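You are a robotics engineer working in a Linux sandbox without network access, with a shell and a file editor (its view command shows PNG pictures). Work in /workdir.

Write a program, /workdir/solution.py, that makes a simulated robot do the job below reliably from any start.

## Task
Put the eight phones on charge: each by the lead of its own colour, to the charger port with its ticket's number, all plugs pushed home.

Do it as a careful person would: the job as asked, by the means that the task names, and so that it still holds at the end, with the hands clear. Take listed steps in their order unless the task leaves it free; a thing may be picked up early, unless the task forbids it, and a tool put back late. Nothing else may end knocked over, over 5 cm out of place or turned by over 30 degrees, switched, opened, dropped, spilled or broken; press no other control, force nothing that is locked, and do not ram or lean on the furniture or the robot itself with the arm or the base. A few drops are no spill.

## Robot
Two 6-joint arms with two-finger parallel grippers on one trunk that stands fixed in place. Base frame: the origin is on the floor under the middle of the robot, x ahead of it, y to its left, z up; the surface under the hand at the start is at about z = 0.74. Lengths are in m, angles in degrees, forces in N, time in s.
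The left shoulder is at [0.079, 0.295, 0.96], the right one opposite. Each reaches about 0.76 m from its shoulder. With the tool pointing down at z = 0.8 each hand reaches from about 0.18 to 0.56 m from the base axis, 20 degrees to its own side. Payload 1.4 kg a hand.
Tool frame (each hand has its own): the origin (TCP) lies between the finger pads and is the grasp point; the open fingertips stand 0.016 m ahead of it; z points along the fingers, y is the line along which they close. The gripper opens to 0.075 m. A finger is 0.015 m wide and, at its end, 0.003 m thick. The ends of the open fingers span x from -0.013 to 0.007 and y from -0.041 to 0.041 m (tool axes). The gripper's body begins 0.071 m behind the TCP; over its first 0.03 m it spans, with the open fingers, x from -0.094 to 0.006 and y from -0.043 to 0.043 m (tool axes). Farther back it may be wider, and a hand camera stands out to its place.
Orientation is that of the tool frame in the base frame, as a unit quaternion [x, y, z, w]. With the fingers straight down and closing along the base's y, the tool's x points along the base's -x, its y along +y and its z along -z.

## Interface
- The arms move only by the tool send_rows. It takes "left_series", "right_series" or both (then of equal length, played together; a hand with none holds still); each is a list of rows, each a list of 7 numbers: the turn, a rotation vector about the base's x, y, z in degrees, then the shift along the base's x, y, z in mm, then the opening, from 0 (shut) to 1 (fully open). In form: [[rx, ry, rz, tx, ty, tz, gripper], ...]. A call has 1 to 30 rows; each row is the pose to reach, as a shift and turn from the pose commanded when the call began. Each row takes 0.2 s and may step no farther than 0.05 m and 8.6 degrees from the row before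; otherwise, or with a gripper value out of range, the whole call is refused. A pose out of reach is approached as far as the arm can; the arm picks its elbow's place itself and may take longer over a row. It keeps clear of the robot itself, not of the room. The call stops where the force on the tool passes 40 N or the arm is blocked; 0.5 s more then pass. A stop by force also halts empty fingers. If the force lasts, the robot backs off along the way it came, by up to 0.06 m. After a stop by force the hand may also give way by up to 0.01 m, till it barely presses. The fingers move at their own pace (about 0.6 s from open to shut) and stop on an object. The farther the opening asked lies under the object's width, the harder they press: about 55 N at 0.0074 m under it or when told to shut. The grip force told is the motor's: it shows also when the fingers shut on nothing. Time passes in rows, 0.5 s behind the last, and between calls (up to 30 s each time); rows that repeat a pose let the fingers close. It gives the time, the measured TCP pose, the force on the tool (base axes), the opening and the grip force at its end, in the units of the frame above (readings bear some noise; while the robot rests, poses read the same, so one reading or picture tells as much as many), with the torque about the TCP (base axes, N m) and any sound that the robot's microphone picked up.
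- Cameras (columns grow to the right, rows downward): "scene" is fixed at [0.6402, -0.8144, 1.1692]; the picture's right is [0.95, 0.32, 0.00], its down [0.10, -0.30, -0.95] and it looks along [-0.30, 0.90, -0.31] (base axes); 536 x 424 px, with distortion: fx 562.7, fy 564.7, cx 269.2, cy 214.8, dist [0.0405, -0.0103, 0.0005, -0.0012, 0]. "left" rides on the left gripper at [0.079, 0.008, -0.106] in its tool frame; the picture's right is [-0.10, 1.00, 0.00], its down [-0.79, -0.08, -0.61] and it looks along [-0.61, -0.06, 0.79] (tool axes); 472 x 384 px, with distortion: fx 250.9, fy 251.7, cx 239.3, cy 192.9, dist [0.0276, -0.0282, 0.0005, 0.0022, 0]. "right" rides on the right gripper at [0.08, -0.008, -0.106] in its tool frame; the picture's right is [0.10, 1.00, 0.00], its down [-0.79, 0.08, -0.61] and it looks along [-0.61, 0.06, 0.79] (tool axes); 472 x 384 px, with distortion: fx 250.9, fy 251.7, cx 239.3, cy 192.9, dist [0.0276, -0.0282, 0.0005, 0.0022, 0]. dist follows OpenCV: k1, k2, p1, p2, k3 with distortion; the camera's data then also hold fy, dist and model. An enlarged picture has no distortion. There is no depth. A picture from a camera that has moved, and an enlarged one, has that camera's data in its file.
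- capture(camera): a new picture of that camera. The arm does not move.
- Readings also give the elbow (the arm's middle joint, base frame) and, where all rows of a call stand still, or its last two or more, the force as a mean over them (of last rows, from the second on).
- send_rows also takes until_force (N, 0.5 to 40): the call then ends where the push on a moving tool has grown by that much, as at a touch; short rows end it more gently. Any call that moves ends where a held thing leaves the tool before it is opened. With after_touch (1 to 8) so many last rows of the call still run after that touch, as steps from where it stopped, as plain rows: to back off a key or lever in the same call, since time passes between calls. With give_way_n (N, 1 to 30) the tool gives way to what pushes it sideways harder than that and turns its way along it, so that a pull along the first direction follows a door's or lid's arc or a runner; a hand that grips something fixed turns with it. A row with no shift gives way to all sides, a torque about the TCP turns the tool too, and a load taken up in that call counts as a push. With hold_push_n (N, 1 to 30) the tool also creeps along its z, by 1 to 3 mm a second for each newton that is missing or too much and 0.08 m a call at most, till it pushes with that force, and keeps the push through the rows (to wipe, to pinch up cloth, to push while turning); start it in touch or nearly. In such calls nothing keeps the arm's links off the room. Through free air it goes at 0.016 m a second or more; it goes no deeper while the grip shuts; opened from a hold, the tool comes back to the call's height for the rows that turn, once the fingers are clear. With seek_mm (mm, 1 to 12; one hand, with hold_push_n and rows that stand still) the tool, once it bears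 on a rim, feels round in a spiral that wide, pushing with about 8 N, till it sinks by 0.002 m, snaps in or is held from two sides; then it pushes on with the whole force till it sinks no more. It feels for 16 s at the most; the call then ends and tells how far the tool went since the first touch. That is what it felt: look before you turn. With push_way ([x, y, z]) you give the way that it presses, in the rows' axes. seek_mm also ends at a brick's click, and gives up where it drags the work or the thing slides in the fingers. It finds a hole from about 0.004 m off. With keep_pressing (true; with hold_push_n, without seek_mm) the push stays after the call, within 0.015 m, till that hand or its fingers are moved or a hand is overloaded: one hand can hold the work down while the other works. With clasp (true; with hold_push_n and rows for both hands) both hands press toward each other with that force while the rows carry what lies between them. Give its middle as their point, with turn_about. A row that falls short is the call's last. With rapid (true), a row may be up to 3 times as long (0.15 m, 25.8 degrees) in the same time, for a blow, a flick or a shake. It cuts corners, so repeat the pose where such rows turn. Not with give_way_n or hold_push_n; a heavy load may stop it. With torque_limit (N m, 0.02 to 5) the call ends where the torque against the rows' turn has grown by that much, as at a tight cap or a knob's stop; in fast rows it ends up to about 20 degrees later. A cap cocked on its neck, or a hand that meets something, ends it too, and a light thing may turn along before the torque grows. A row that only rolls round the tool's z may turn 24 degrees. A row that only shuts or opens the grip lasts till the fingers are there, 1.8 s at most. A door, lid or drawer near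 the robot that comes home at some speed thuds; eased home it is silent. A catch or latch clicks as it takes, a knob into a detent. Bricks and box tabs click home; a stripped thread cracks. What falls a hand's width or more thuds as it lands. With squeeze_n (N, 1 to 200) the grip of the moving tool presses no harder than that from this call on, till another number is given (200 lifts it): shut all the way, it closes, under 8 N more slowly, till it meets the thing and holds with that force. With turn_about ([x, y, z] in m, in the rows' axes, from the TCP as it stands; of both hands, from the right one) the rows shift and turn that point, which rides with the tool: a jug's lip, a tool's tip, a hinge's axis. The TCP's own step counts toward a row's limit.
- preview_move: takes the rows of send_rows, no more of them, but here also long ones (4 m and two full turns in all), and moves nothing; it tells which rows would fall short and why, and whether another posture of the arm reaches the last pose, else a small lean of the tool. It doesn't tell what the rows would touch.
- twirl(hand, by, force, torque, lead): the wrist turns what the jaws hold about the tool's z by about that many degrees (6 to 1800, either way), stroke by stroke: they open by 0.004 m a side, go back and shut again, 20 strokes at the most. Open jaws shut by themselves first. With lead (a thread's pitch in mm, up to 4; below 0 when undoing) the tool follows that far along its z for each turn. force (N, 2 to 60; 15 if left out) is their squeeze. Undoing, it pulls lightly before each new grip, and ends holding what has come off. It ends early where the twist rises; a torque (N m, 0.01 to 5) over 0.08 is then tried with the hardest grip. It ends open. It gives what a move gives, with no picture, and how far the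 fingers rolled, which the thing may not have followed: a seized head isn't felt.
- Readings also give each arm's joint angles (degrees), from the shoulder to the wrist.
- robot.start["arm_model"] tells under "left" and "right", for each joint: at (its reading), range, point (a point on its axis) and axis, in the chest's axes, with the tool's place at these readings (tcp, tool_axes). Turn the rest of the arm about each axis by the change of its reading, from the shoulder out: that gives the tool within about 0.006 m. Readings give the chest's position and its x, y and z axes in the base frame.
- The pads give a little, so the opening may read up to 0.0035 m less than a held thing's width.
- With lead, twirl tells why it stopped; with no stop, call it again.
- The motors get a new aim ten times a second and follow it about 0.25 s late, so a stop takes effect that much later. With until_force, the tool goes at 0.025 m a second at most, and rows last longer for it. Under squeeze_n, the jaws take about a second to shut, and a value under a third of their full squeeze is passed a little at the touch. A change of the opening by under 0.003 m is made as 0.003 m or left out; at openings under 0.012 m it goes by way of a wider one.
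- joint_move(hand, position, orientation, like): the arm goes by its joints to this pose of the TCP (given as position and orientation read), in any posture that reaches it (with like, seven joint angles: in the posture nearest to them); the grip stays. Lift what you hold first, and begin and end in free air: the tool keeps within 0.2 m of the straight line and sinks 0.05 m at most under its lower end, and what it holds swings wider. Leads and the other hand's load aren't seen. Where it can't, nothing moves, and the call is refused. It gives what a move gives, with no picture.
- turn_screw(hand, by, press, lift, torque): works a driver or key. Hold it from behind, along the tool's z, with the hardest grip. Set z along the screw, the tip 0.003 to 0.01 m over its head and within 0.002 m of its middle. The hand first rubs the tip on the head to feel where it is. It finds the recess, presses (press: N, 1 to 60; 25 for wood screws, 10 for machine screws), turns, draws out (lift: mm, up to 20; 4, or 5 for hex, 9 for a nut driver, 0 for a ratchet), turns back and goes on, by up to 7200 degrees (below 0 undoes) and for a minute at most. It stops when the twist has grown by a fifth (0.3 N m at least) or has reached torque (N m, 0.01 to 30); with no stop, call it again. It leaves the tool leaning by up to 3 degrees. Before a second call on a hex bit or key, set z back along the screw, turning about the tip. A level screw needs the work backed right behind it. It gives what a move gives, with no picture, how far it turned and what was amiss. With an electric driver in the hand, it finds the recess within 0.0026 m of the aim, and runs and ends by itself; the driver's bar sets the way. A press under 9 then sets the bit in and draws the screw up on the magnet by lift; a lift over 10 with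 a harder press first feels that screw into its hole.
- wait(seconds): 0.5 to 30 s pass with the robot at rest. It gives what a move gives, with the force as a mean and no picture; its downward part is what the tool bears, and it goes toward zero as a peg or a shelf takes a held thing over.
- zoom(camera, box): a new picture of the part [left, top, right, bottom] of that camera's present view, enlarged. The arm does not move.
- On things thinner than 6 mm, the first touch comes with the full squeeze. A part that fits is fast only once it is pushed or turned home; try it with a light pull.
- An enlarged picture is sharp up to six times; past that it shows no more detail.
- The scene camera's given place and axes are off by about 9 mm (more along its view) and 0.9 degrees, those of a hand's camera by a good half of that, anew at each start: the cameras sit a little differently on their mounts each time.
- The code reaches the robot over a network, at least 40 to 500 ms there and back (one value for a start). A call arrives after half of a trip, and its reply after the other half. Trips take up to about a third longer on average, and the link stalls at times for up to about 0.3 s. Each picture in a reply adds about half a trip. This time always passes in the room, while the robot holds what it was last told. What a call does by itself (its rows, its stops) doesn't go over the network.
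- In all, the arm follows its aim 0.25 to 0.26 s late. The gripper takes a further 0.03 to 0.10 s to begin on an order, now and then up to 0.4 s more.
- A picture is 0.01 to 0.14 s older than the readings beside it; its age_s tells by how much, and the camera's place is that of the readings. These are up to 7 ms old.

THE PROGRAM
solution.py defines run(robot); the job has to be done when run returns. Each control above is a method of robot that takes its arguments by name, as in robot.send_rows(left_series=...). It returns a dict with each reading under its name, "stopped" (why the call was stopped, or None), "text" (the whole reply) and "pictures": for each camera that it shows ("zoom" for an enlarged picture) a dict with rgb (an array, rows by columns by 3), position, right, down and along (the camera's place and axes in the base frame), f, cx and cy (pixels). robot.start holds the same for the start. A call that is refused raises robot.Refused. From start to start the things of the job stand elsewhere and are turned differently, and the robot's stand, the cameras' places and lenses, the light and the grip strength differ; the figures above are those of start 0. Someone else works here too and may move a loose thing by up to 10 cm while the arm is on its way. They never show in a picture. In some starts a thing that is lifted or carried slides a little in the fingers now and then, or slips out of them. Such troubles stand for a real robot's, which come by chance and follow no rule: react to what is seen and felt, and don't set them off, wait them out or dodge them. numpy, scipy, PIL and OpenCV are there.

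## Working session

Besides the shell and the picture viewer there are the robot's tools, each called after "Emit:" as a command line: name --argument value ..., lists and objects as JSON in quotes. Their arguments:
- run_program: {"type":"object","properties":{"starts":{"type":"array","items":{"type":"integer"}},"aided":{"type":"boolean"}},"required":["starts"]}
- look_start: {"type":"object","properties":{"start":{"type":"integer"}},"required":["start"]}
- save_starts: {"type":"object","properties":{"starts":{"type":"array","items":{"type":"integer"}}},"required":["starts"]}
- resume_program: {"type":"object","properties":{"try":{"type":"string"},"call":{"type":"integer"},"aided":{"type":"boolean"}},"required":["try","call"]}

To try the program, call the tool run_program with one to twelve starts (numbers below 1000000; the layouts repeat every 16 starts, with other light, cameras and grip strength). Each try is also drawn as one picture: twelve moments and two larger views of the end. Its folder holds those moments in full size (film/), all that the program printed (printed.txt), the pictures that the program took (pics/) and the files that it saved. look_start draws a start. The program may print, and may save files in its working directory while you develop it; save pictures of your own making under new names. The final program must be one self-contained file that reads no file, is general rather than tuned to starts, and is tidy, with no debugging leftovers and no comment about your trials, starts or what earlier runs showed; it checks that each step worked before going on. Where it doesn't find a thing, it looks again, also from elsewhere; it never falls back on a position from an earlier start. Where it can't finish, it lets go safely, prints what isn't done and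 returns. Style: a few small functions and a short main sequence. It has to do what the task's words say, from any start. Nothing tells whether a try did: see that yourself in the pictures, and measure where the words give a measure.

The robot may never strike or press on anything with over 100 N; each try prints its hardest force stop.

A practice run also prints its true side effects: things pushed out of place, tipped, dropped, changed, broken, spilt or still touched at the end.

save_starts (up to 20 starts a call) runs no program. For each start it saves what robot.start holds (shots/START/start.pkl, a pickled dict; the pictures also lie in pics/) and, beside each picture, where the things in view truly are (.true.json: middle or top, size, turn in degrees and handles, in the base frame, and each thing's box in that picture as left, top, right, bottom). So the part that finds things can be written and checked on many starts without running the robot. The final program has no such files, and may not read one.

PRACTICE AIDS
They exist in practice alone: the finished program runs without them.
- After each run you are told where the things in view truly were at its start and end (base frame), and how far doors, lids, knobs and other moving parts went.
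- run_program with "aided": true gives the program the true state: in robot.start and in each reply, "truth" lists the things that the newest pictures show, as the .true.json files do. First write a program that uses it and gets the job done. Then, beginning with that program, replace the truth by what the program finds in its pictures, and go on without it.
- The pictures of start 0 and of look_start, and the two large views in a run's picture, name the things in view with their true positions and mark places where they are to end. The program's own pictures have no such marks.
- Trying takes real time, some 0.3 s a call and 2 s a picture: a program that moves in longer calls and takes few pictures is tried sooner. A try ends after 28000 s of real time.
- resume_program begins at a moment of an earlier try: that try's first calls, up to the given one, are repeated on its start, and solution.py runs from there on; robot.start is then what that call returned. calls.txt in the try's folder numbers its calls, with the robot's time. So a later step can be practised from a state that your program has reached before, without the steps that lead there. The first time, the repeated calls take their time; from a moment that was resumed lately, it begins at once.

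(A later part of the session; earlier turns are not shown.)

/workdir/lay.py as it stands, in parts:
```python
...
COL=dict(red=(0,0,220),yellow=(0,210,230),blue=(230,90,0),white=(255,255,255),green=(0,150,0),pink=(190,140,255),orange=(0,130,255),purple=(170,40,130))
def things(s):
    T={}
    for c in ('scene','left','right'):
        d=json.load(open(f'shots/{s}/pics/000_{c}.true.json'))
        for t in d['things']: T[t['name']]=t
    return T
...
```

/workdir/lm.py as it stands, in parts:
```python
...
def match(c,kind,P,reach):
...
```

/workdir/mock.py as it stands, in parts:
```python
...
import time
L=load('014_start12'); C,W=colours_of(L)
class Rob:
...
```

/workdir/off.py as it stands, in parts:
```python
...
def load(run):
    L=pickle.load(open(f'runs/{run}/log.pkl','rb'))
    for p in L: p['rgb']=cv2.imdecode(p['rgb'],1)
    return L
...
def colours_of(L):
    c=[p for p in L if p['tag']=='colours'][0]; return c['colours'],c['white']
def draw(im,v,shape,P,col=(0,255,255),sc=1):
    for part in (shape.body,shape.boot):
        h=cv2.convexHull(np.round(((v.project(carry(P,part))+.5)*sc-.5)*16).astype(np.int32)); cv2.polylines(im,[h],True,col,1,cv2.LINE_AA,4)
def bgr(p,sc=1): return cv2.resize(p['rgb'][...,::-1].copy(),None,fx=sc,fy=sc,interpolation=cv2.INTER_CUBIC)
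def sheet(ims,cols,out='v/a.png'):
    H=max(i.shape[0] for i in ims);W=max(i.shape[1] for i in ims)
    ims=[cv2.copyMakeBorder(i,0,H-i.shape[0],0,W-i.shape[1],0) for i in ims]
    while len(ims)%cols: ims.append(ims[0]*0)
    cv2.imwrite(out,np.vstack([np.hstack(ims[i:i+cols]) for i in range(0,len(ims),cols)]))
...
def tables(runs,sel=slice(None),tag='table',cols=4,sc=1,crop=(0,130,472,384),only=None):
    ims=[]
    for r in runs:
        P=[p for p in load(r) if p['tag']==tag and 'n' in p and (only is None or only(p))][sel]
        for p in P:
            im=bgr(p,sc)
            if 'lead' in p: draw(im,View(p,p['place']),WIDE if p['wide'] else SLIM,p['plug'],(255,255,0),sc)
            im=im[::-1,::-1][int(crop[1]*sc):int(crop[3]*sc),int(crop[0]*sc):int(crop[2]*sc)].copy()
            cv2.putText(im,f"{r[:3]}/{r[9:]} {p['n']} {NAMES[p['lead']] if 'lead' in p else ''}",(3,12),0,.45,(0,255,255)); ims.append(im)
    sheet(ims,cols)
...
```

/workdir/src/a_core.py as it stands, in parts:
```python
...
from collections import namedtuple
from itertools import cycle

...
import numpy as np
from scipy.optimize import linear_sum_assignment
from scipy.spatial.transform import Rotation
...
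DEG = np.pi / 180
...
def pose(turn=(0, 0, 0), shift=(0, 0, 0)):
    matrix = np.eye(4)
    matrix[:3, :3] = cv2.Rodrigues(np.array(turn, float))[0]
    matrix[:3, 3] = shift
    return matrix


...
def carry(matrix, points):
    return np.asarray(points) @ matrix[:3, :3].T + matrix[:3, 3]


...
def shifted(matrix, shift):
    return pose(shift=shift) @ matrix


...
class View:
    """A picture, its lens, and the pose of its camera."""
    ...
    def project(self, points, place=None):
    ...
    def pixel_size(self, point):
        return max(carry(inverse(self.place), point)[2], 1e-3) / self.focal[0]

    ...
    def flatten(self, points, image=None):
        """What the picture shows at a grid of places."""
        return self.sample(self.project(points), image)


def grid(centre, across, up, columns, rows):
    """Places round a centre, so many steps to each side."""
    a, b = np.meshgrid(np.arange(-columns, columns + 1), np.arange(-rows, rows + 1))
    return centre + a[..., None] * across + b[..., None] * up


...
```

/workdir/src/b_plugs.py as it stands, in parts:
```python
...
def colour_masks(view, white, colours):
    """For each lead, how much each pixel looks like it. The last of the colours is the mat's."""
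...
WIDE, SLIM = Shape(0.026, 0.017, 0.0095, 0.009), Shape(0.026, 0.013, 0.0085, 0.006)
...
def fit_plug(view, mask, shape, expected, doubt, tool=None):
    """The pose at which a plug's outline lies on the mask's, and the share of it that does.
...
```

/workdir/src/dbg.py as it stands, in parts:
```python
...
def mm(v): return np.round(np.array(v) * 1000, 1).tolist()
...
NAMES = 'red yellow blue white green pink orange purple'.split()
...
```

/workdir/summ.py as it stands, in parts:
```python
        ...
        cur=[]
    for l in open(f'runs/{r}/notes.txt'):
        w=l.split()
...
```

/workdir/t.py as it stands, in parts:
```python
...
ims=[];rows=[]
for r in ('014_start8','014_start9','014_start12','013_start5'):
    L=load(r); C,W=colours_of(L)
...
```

View /workdir/v/a.png

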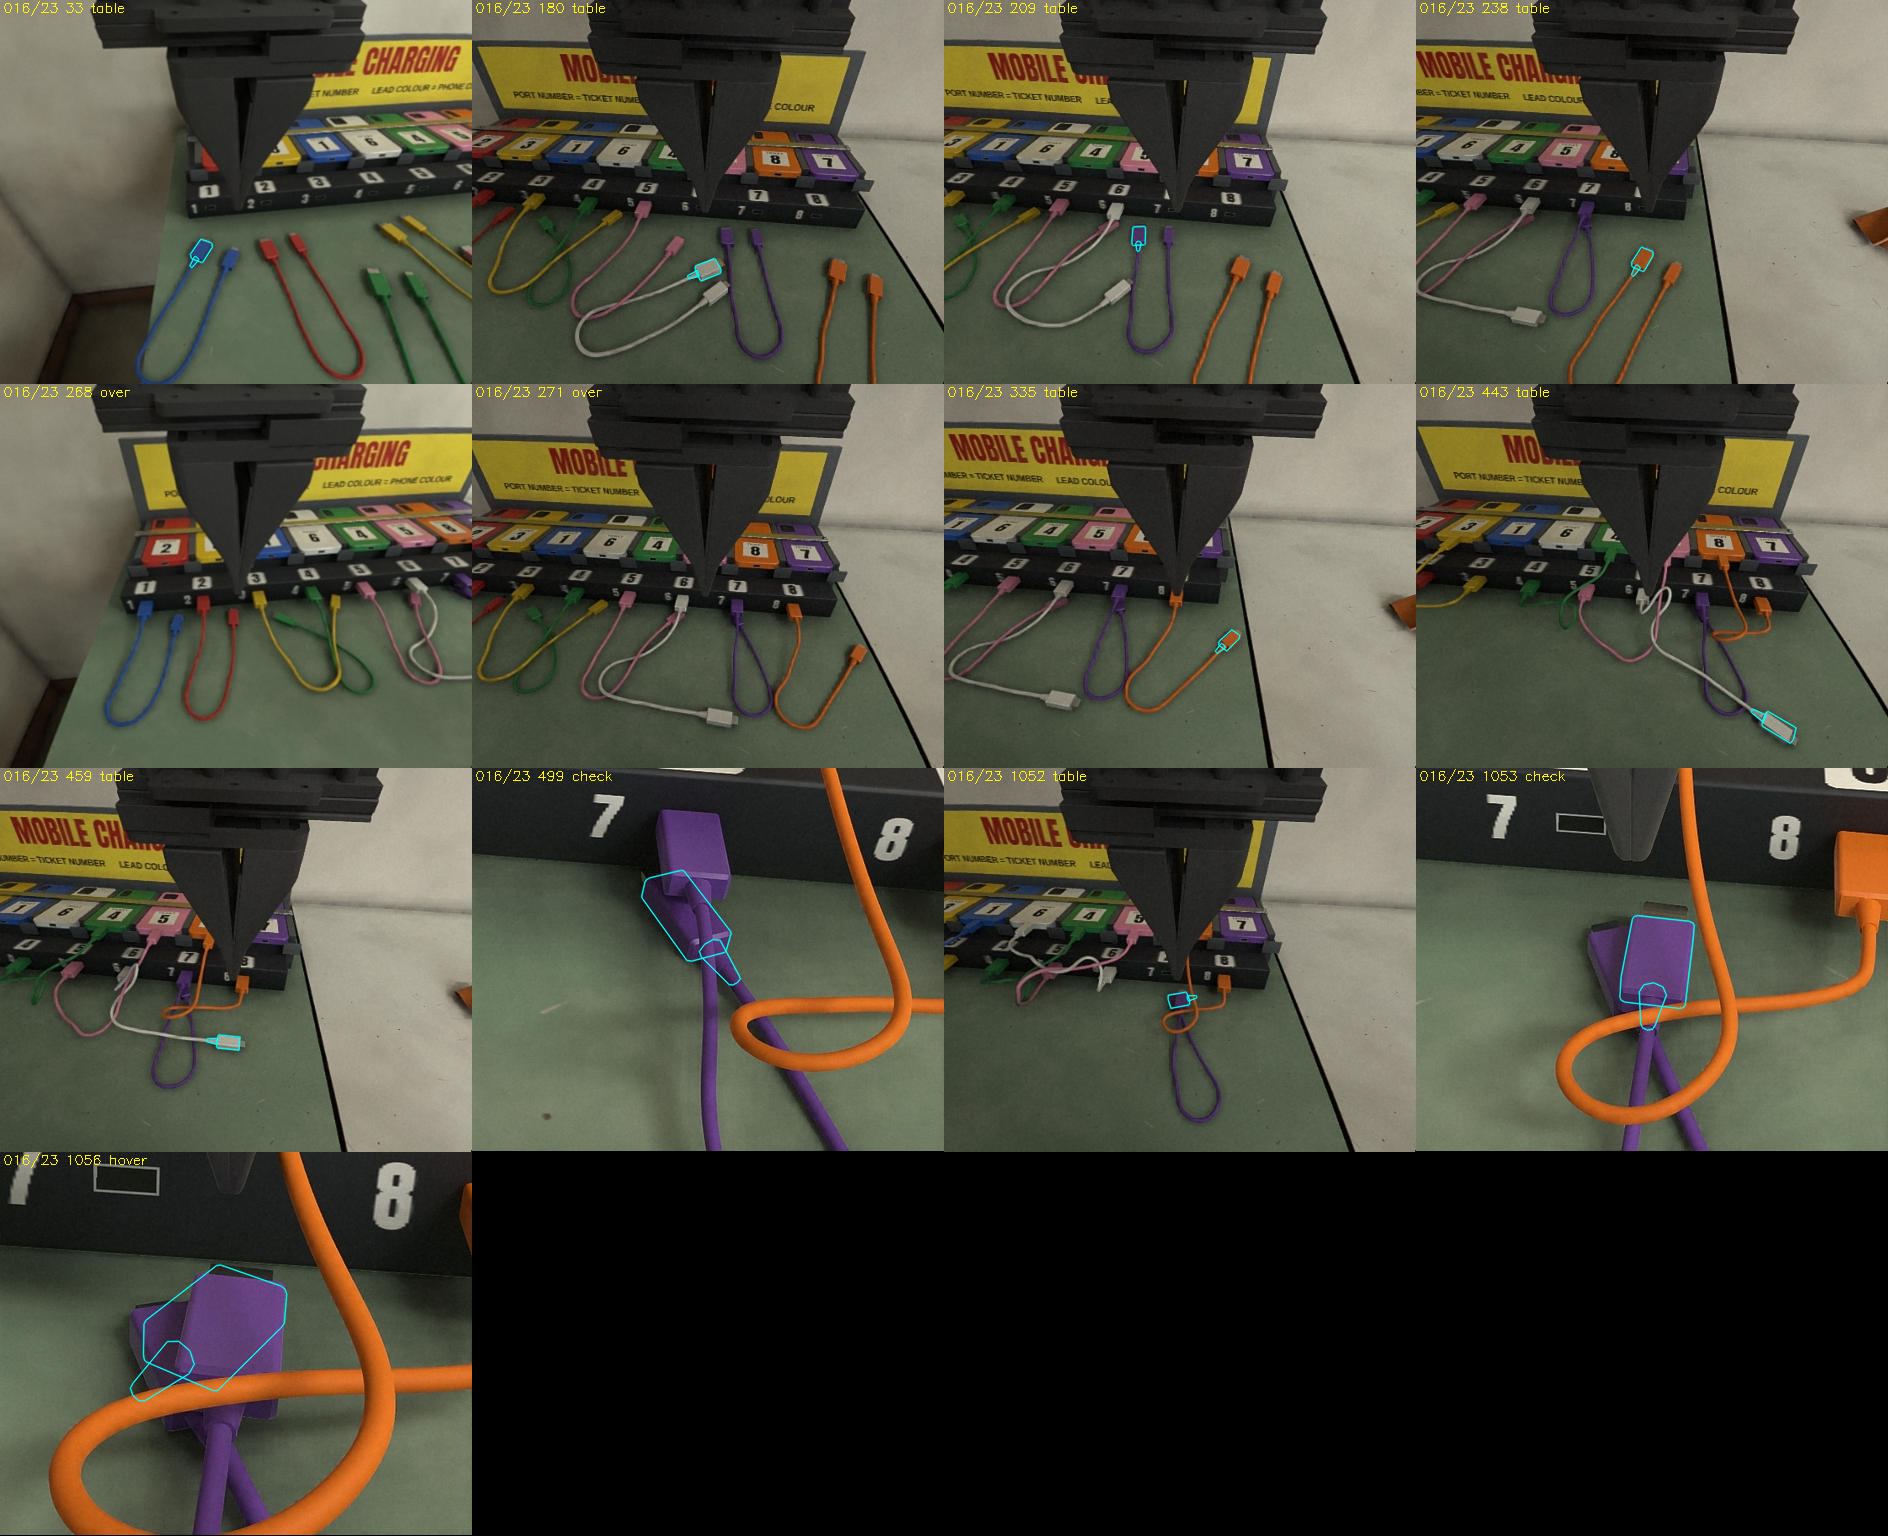

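```bash
cd /workdir; python3 - <<'E'
from off import *
L=load('016_start25')
T=[p['n'] for p in L if p['tag'] in('table','over') and not p.get('box') and p['n']<730]
print(T)
tables(['016_start25'],only=lambda p:p['n'] in T,cols=4,crop=(0,150,472,384))
E
```

```text
[35, 64, 78, 93, 123, 151, 166, 196, 225, 255, 284, 314, 316, 318, 348, 350, 352, 382, 411, 425, 440, 455, 470, 499, 530, 560, 591, 606, 622, 694, 696, 724]
```

View /workdir/v/a.png

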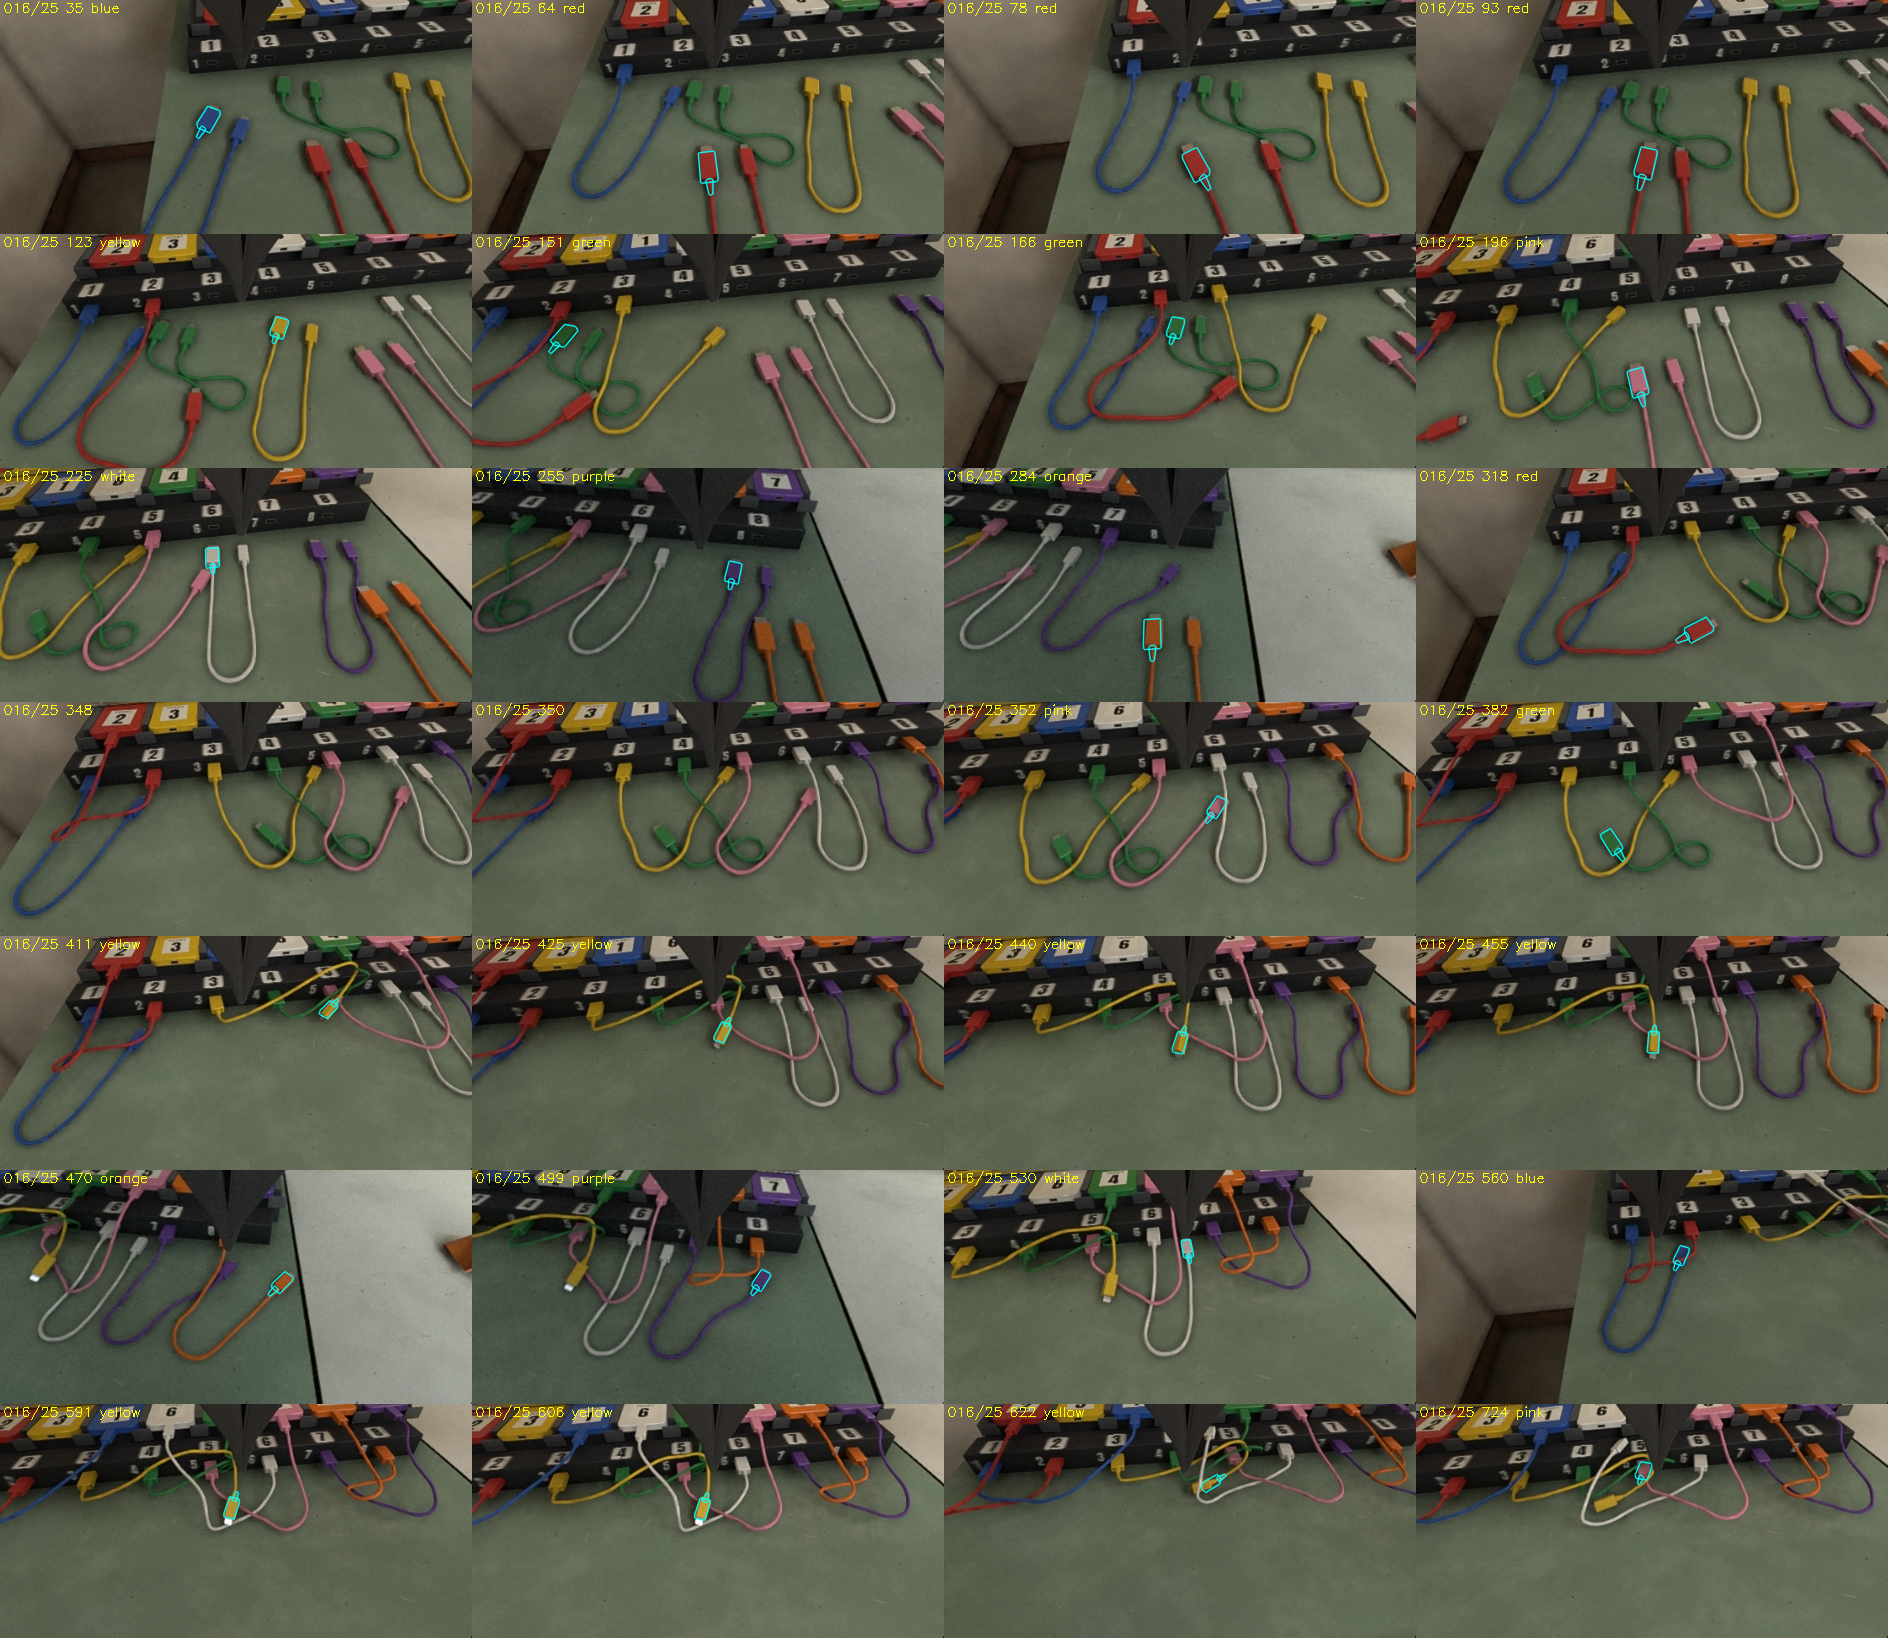

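```bash
cd /workdir; cat lay.py; ls shots; ls shots/0 shots/0/pics; python3 - <<'E'
import json,glob
d=json.load(open(glob.glob('/workdir/shots/9/pics/*scene*.true.json')[0]))
print(type(d), len(d))
for t in (d if isinstance(d,list) else d['things']): print({k:v for k,v in t.items() if k!='box'})
E
```

```text
import json,glob,numpy as np,cv2
COL=dict(red=(0,0,220),yellow=(0,210,230),blue=(230,90,0),white=(255,255,255),green=(0,150,0),pink=(190,140,255),orange=(0,130,255),purple=(170,40,130))
def things(s):
    T={}
    for c in ('scene','left','right'):
        d=json.load(open(f'shots/{s}/pics/000_{c}.true.json'))
        for t in d['things']: T[t['name']]=t
    return T
if __name__=='__main__':
  ims=[]
  for s in range(16):
    T=things(s); im=np.full((220,470,3),(100,120,100),np.uint8)
    def px(p): return (int((0.62-p[1])*500*0.98),int((0.58-p[0])*500))
    cv2.line(im,px((0.25,1)),px((0.25,-1)),(0,0,0),1); cv2.line(im,px((0.6,0)),px((0.1,0)),(60,60,60),1)
    for c,col in COL.items():
        L=T.get(c+' charging lead')
        for k,w in (('wide',7),('slim',4)):
            t=T.get(f'{c} {k} plug')
            if not t: continue
            y=np.radians(t['yaw']+90); d=np.array([np.cos(y),np.sin(y)]); p=np.array(t['centre'][:2])
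            cv2.line(im,px(p-d*0.14),px(p),col,1,cv2.LINE_AA); cv2.line(im,px(p-d*0.01),px(p+d*0.013),col,w)
    cv2.putText(im,str(s),(3,15),0,.5,(0,255,255)); ims.append(cv2.copyMakeBorder(im,1,1,1,1,0))
  cv2.imwrite('v/a.png',np.vstack([np.hstack(ims[i:i+4]) for i in range(0,16,4)]))
0
1
10
11
12
13
14
15
2
3
4
5
6
7
8
9
shots/0:
pics
start.pkl

shots/0/pics:
000_left.json
000_left.png
000_left.true.json
000_right.json
000_right.png
000_right.true.json
000_scene.json
000_scene.png
000_scene.true.json
<class 'dict'> 2
{'name': 'red charging lead', 'centre': [0.238, 0.357, 0.742], 'corners': [[0.187, 0.372, 0.742], [0.187, 0.343, 0.742], [0.302, 0.337, 0.744], [0.302, 0.377, 0.745]], 'top_z': 0.745}
{'name': 'red wide plug', 'centre': [0.323, 0.376, 0.745], 'size': [0.017, 0.01, 0.043], 'yaw': -90.0, 'tilt': 90, 'foot_top_z': [0.74, 0.749]}
{'name': 'red slim plug', 'centre': [0.322, 0.336, 0.744], 'size': [0.013, 0.008, 0.04], 'yaw': -90.0, 'tilt': 90, 'foot_top_z': [0.74, 0.748]}
{'name': 'yellow charging lead', 'centre': [0.325, 0.248, 0.742], 'corners': [[0.274, 0.253, 0.742], [0.375, 0.203, 0.744], [0.392, 0.239, 0.745], [0.285, 0.283, 0.742]], 'top_z': 0.745}
{'name': 'yellow wide plug', 'centre': [0.41, 0.231, 0.745], 'size': [0.017, 0.01, 0.043], 'yaw': -115.0, 'tilt': 90, 'foot_top_z': [0.74, 0.749]}
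{'name': 'yellow slim plug', 'centre': [0.392, 0.195, 0.744], 'size': [0.013, 0.008, 0.04], 'yaw': -115.0, 'tilt': 90, 'foot_top_z': [0.74, 0.748]}
{'name': 'blue charging lead', 'centre': [0.3, 0.506, 0.742], 'corners': [[0.251, 0.514, 0.742], [0.348, 0.459, 0.744], [0.366, 0.494, 0.745], [0.265, 0.543, 0.742]], 'top_z': 0.745}
{'name': 'blue wide plug', 'centre': [0.384, 0.485, 0.745], 'size': [0.017, 0.01, 0.043], 'yaw': -117.0, 'tilt': 90, 'foot_top_z': [0.74, 0.749]}
{'name': 'blue slim plug', 'centre': [0.365, 0.45, 0.744], 'size': [0.013, 0.008, 0.04], 'yaw': -117.0, 'tilt': 90, 'foot_top_z': [0.74, 0.748]}
{'name': 'white charging lead', 'centre': [0.34, 0.055, 0.742], 'corners': [[0.289, 0.043, 0.742], [0.404, 0.031, 0.744], [0.406, 0.071, 0.745], [0.289, 0.072, 0.742]], 'top_z': 0.745}
{'name': 'white wide plug', 'centre': [0.426, 0.07, 0.745], 'size': [0.017, 0.01, 0.043], 'yaw': -93.0, 'tilt': 90, 'foot_top_z': [0.74, 0.749]}
{'name': 'white slim plug', 'centre': [0.423, 0.03, 0.744], 'size': [0.013, 0.008, 0.04], 'yaw': -93.0, 'tilt': 90, 'foot_top_z': [0.74, 0.748]}
{'name': 'green charging lead', 'centre': [0.355, 0.337, 0.742], 'corners': [[0.318, 0.301, 0.742], [0.335, 0.284, 0.742], [0.404, 0.391, 0.745], [0.391, 0.392, 0.744]], 'top_z': 0.745}
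{'name': 'green wide plug', 'centre': [0.423, 0.384, 0.745], 'size': [0.017, 0.01, 0.043], 'yaw': -108.0, 'tilt': 90, 'foot_top_z': [0.74, 0.749]}
{'name': 'green slim plug', 'centre': [0.41, 0.347, 0.744], 'size': [0.013, 0.008, 0.04], 'yaw': -108.0, 'tilt': 90, 'foot_top_z': [0.74, 0.748]}
{'name': 'pink charging lead', 'centre': [0.265, 0.116, 0.742], 'corners': [[0.215, 0.127, 0.742], [0.221, 0.095, 0.742], [0.331, 0.104, 0.744], [0.326, 0.144, 0.745]], 'top_z': 0.745}
```

```bash
cd /workdir; python3 - <<'E'
from off import *
import pickle
ims=[]
for s in range(16):
    st=pickle.load(open(f'shots/{s}/start.pkl','rb'))
    p=st['pictures']['scene']
    T=np.eye(4); T[:3,:3]=np.array([p['right'],p['down'],p['along']]).T; T[:3,3]=p['position']
    v=View(p,T)
    g=grid(np.array([0.36,0.13,0.742]),-Y*0.002,-X*0.002,230,100)
    im=v.flatten(g)[...,::-1].clip(0,255).astype(np.uint8).copy()
    ims.append(im)
from lay import things,COL
out=[]
for s in range(16):
    T=things(s); im=np.full((230,470,3),(100,120,100),np.uint8)
    names=[n for n in T if 'plug' not in n and 'lead' not in n]
    if s==0: print([(n,T[n].get('centre'),T[n].get('yaw')) for n in names])
E
```

```text
[]
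```

```bash
cd /workdir; python3 lay.py; ls runs/016_start16; tail -30 runs/016_start16/printed.txt | cut -c1-200 | head -20
```

```text
calls.txt
film
film.png
log.pkl
notes.txt
pics
printed.txt
saved.pkl
solution.py
not done: [] tries 9
```

View /workdir/v/a.png

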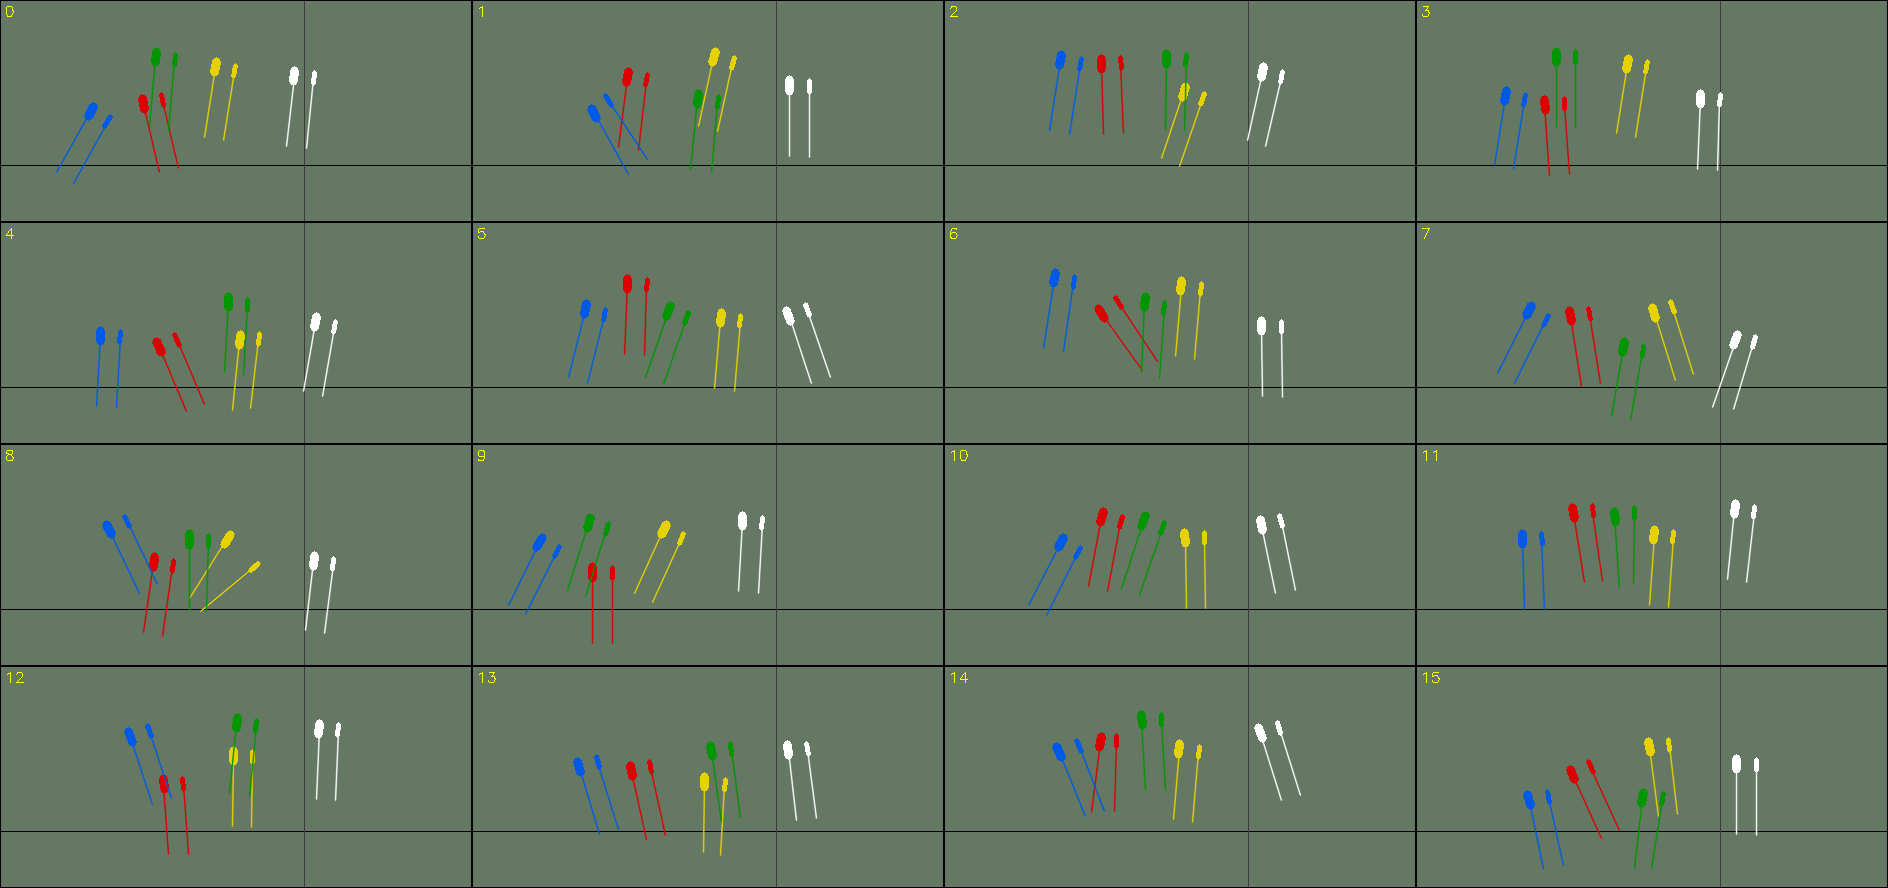

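```bash
cd /workdir; python3 - <<'E'
from off import *
ims=[]
for r in ['016_start16','016_start17','016_start18','016_start19','016_start20','016_start31','014_start12','014_start8']:
    L=load(r)
    T=[p for p in L if p['tag']=='table' and not p.get('box')]
    yw=[p for p in T if p.get('lead')==1 and p['wide']][0]
    gw=[p for p in T if p.get('lead')==4 and p['wide']][0]
    ss=[p for p in T if p.get('lead') in (1,4) and not p['wide']]
    s1=ss[0]; s2=([p for p in ss if p['lead']!=s1['lead']]+[s1])[0]
    e=([p for p in L if p['tag']=='end']+[s2])[0]
    for p in sorted([yw,gw],key=lambda p:p['n'])+[s1,s2,e]:
        v=View(p,p['place'])
        g=grid(np.array([-0.075,0.085,0.003]),-Y*0.0011,-X*0.0011,170,105)
        im=v.flatten(g)[...,::-1]; im=(im*min(255/np.percentile(im,99),2)).clip(0,255).astype(np.uint8).copy()
        cv2.putText(im,f"{r[9:]} {p['n']} {NAMES[p['lead']] if 'lead' in p else ''}",(3,200),0,.45,(0,255,255)); ims.append(im)
sheet(ims,5)
E
```

```text
(no output)
```

View /workdir/v/a.png

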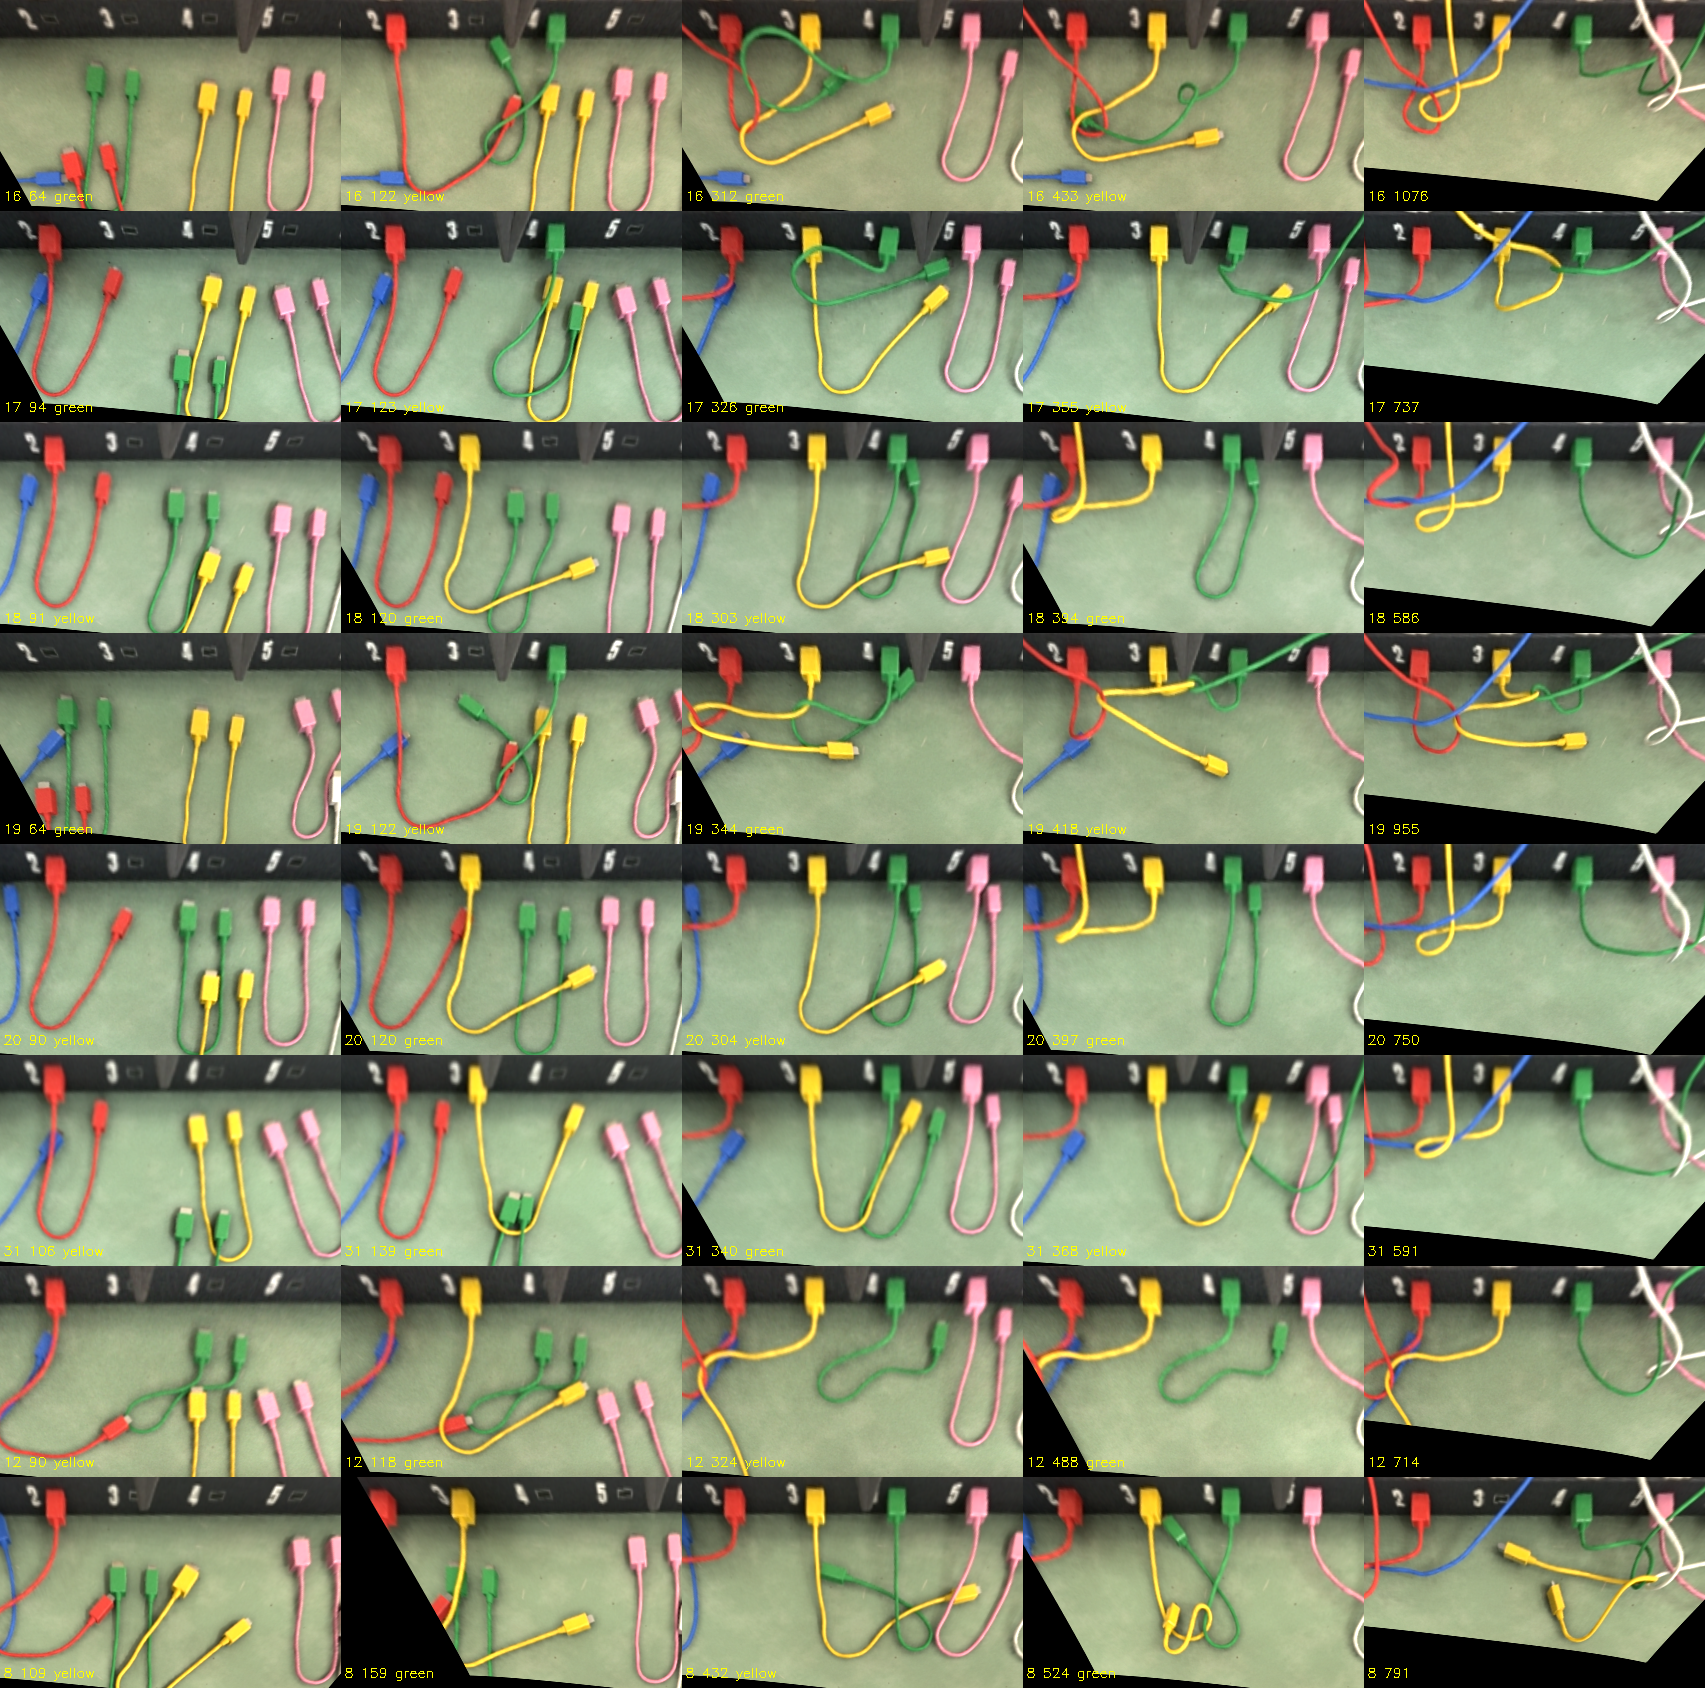

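```bash
cd /workdir; cp -r src src_016; cat >> src/b_plugs.py <<'E'


def raised_poses(sights, shape, near):
    """Poses for a plug that may be propped up or hang in the air, from its masks in several pictures."""
    step, steps = 0.0015, np.arange(-30, 31)
    centre = np.r_[near[:2], 0.03]
    cube = centre + np.stack(np.meshgrid(steps, steps, steps, indexing="ij"), -1) * step
    filled = np.mean([view.flatten(cube.reshape(61, -1, 3), mask) for view, mask in sights], 0).reshape(cube.shape[:3])
    filled *= (cube[..., 2] > -0.002) & (cube[..., 0] < 0.002)
    middles = np.array(np.unravel_index(uniform_filter(filled, 7).argsort(None)[-400:], filled.shape)).T
    points = np.vstack([shape.body * [0.96, 0.85, 0.85], np.outer(np.arange(2, 20, 2) * 0.001 + shape.length, -X)])
    found = []
    for angles in product(range(0, 360, 15), range(-15, 61, 15), range(-60, 91, 30)):
        place = pose(Rotation.from_euler("ZYX", angles, degrees=True).as_rotvec()) @ pose(shift=X * shape.length / 2)
        cells = np.clip(middles[:, None] + np.round(carry(place, points) / step).astype(int), 0, 60)
        scores = filled[cells[..., 0], cells[..., 1], cells[..., 2]].mean(1)
        found.append((scores.max(), shifted(place, cube[tuple(middles[scores.argmax()])])))
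    return sorted(found, key=lambda match: -match[0])[:8]
E
sed -i 's/^from itertools import cycle$/from itertools import cycle, product/; s/^from scipy.optimize import linear_sum_assignment$/from scipy.ndimage import uniform_filter\nfrom scipy.optimize import linear_sum_assignment/' src/a_core.py
cat > t.py <<'E'
from off import *
import time
ims=[]
cases=[('016_start19',[421,436,584]),('016_start23',[502,1056]),('016_start25',None),('016_start16',None),('016_start20',None)]
for r,ns in cases:
    L=load(r); C,W=colours_of(L)
    H=[i for i,p in enumerate(L) if p['tag']=='hover' and p.get('box') and 'lead' in p]
    notes=[float(l.split()[2]) for l in open(f'runs/{r}/notes.txt') if l.startswith('  see hover')]
    H=[i for i,s in zip(H,notes) if (L[i]['n'] in ns if ns else s<0.8)]
    if r.endswith('25'): H=H[1:4]+H[5:7]+H[9:10]+H[13:15]+H[-4:]
    else: H=H[:6]
    for i in H:
        p=L[i]; shape=WIDE if p['wide'] else SLIM
        prev=[q for q in L[:i-1] if q.get('lead')==p['lead'] and q['tag'] in('check','table')]
        q=min(prev[-12:][::-1],key=lambda q:(np.linalg.norm(q['plug'][:3,3]-p['plug'][:3,3])>0.045))
        S=[]
        for a in (q,p):
            v=View(a,a['place']); S.append((v,colour_masks(v,W[a['side']],C)[p['lead']]))
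        t=time.time()
        F=raised_poses(S,shape,carry(q['plug'],-X*0.013))
        t1=time.time()-t
        fits=[fit_plug(*S[1],shape,P,np.r_[[8*DEG]*3,[0.0015]*3])+(sc,) for sc,P in F]
        P,share,sc=max(fits,key=lambda f:f[1]+f[2])
        s0=fit_plug(*S[0],shape,P,np.r_[[2*DEG]*3,[0.001]*3])[1]
        e=Rotation.from_matrix(P[:3,:3]).as_euler('ZYX',degrees=True).round()
        print(r,p['n'],round(sc,2),round(share,2),round(s0,2),e,mm(carry(P,-X*0.013)),round(t1,2),round(time.time()-t,2))
        for a,(v,m) in zip((q,p),S):
            im=bgr(a); draw(im,v,shape,P,(255,255,0))
            c=v.project(carry(P,-X*0.013)); half=int(0.035/v.pixel_size(P[:3,3]))
            im=cv2.resize(cv2.getRectSubPix(im,(2*half,2*half),tuple(map(float,c))),(230,230))[::-1,::-1].copy()
            cv2.putText(im,f"{r[9:]} {a['n']} {share:.2f}",(3,12),0,.45,(0,255,255)); ims.append(im)
sheet(ims,8)
E
python3 t.py
```

```text
016_start19 421 0.96 1.0 0.98 [-91.  31.  -7.] [-110.2, 62.3, 11.2] 0.25 0.45
016_start19 436 0.92 0.96 1.0 [-79.  30.  -4.] [-93.1, 60.3, 11.8] 0.23 0.43
016_start19 584 0.93 1.0 1.0 [-86.  15.  -1.] [-100.9, 35.5, 8.0] 0.24 0.45
016_start23 502 0.97 0.66 0.51 [ 1. -2.  2.] [-15.7, -204.7, 21.8] 0.25 0.46
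016_start23 1056 1.0 0.47 0.44 [28. 27.  6.] [-45.3, -226.5, 12.7] 0.25 0.46
016_start25 460 0.85 0.54 0.44 [165.  30.  87.] [-76.7, -64.5, 12.1] 0.25 0.46
016_start25 626 0.81 0.58 0.38 [106. -21.  28.] [-56.6, 12.6, 4.9] 0.25 0.47
016_start25 728 0.96 0.59 0.68 [ -3.  26. -17.] [-15.5, -42.6, 17.5] 0.25 0.46
016_start25 745 0.95 0.67 0.63 [ -4.  52. -21.] [-14.6, -43.0, 11.3] 0.26 0.48
016_start25 753 0.94 0.66 0.63 [-5. 25. -6.] [-13.4, -43.1, 14.4] 0.25 0.46
016_start25 978 0.78 0.5 0.29 [-22.  50. -15.] [-11.6, -43.8, 14.3] 0.25 0.48
016_start25 1127 0.86 0.52 0.45 [ 4. -1. 21.] [-13.6, -42.0, 21.2] 0.26 0.48
016_start25 1146 0.88 0.52 0.4 [ 3. -4. 24.] [-12.7, -41.9, 20.9] 0.26 0.49
016_start25 1264 0.8 0.3 0.12 [ 11.  -6. 101.] [-50.0, -39.6, 33.5] 0.25 0.47
016_start25 1394 0.96 0.97 0.99 [29. 21.  1.] [-28.6, 2.9, 9.2] 0.24 0.44
016_start25 1441 0.89 0.75 0.89 [112. -14.  91.] [-87.2, -2.8, 6.4] 0.25 0.47
016_start25 1457 0.81 0.76 0.32 [ 61.  36. -55.] [-50.6, -61.5, 7.3] 0.26 0.47
016_start16 332 0.89 0.85 0.5 [126.  -5.  92.] [-54.6, 103.0, 11.5] 0.25 0.46
016_start16 346 0.7 0.42 0.43 [164. -13.  96.] [-51.2, 85.4, 56.2] 0.26 0.47
016_start16 385 0.71 0.62 0.55 [-132.   -2.  -53.] [-139.1, 21.4, 7.3] 0.27 0.5
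016_start16 526 0.91 0.79 0.56 [58. 31. -1.] [-91.6, 213.1, 7.9] 0.26 0.47
016_start16 558 0.77 0.69 0.38 [-12.  42. -77.] [-49.0, -270.7, 13.3] 0.25 0.46
016_start16 717 0.83 0.76 0.89 [-68.  39.  48.] [-36.3, -292.0, 21.1] 0.25 0.48
016_start20 509 0.92 0.7 0.58 [-6. 27. 89.] [-59.4, -315.4, 23.8] 0.26 0.49
016_start20 599 1.0 0.62 0.49 [ 0. -4. -3.] [-12.9, 284.6, 19.5] 0.25 0.46
```

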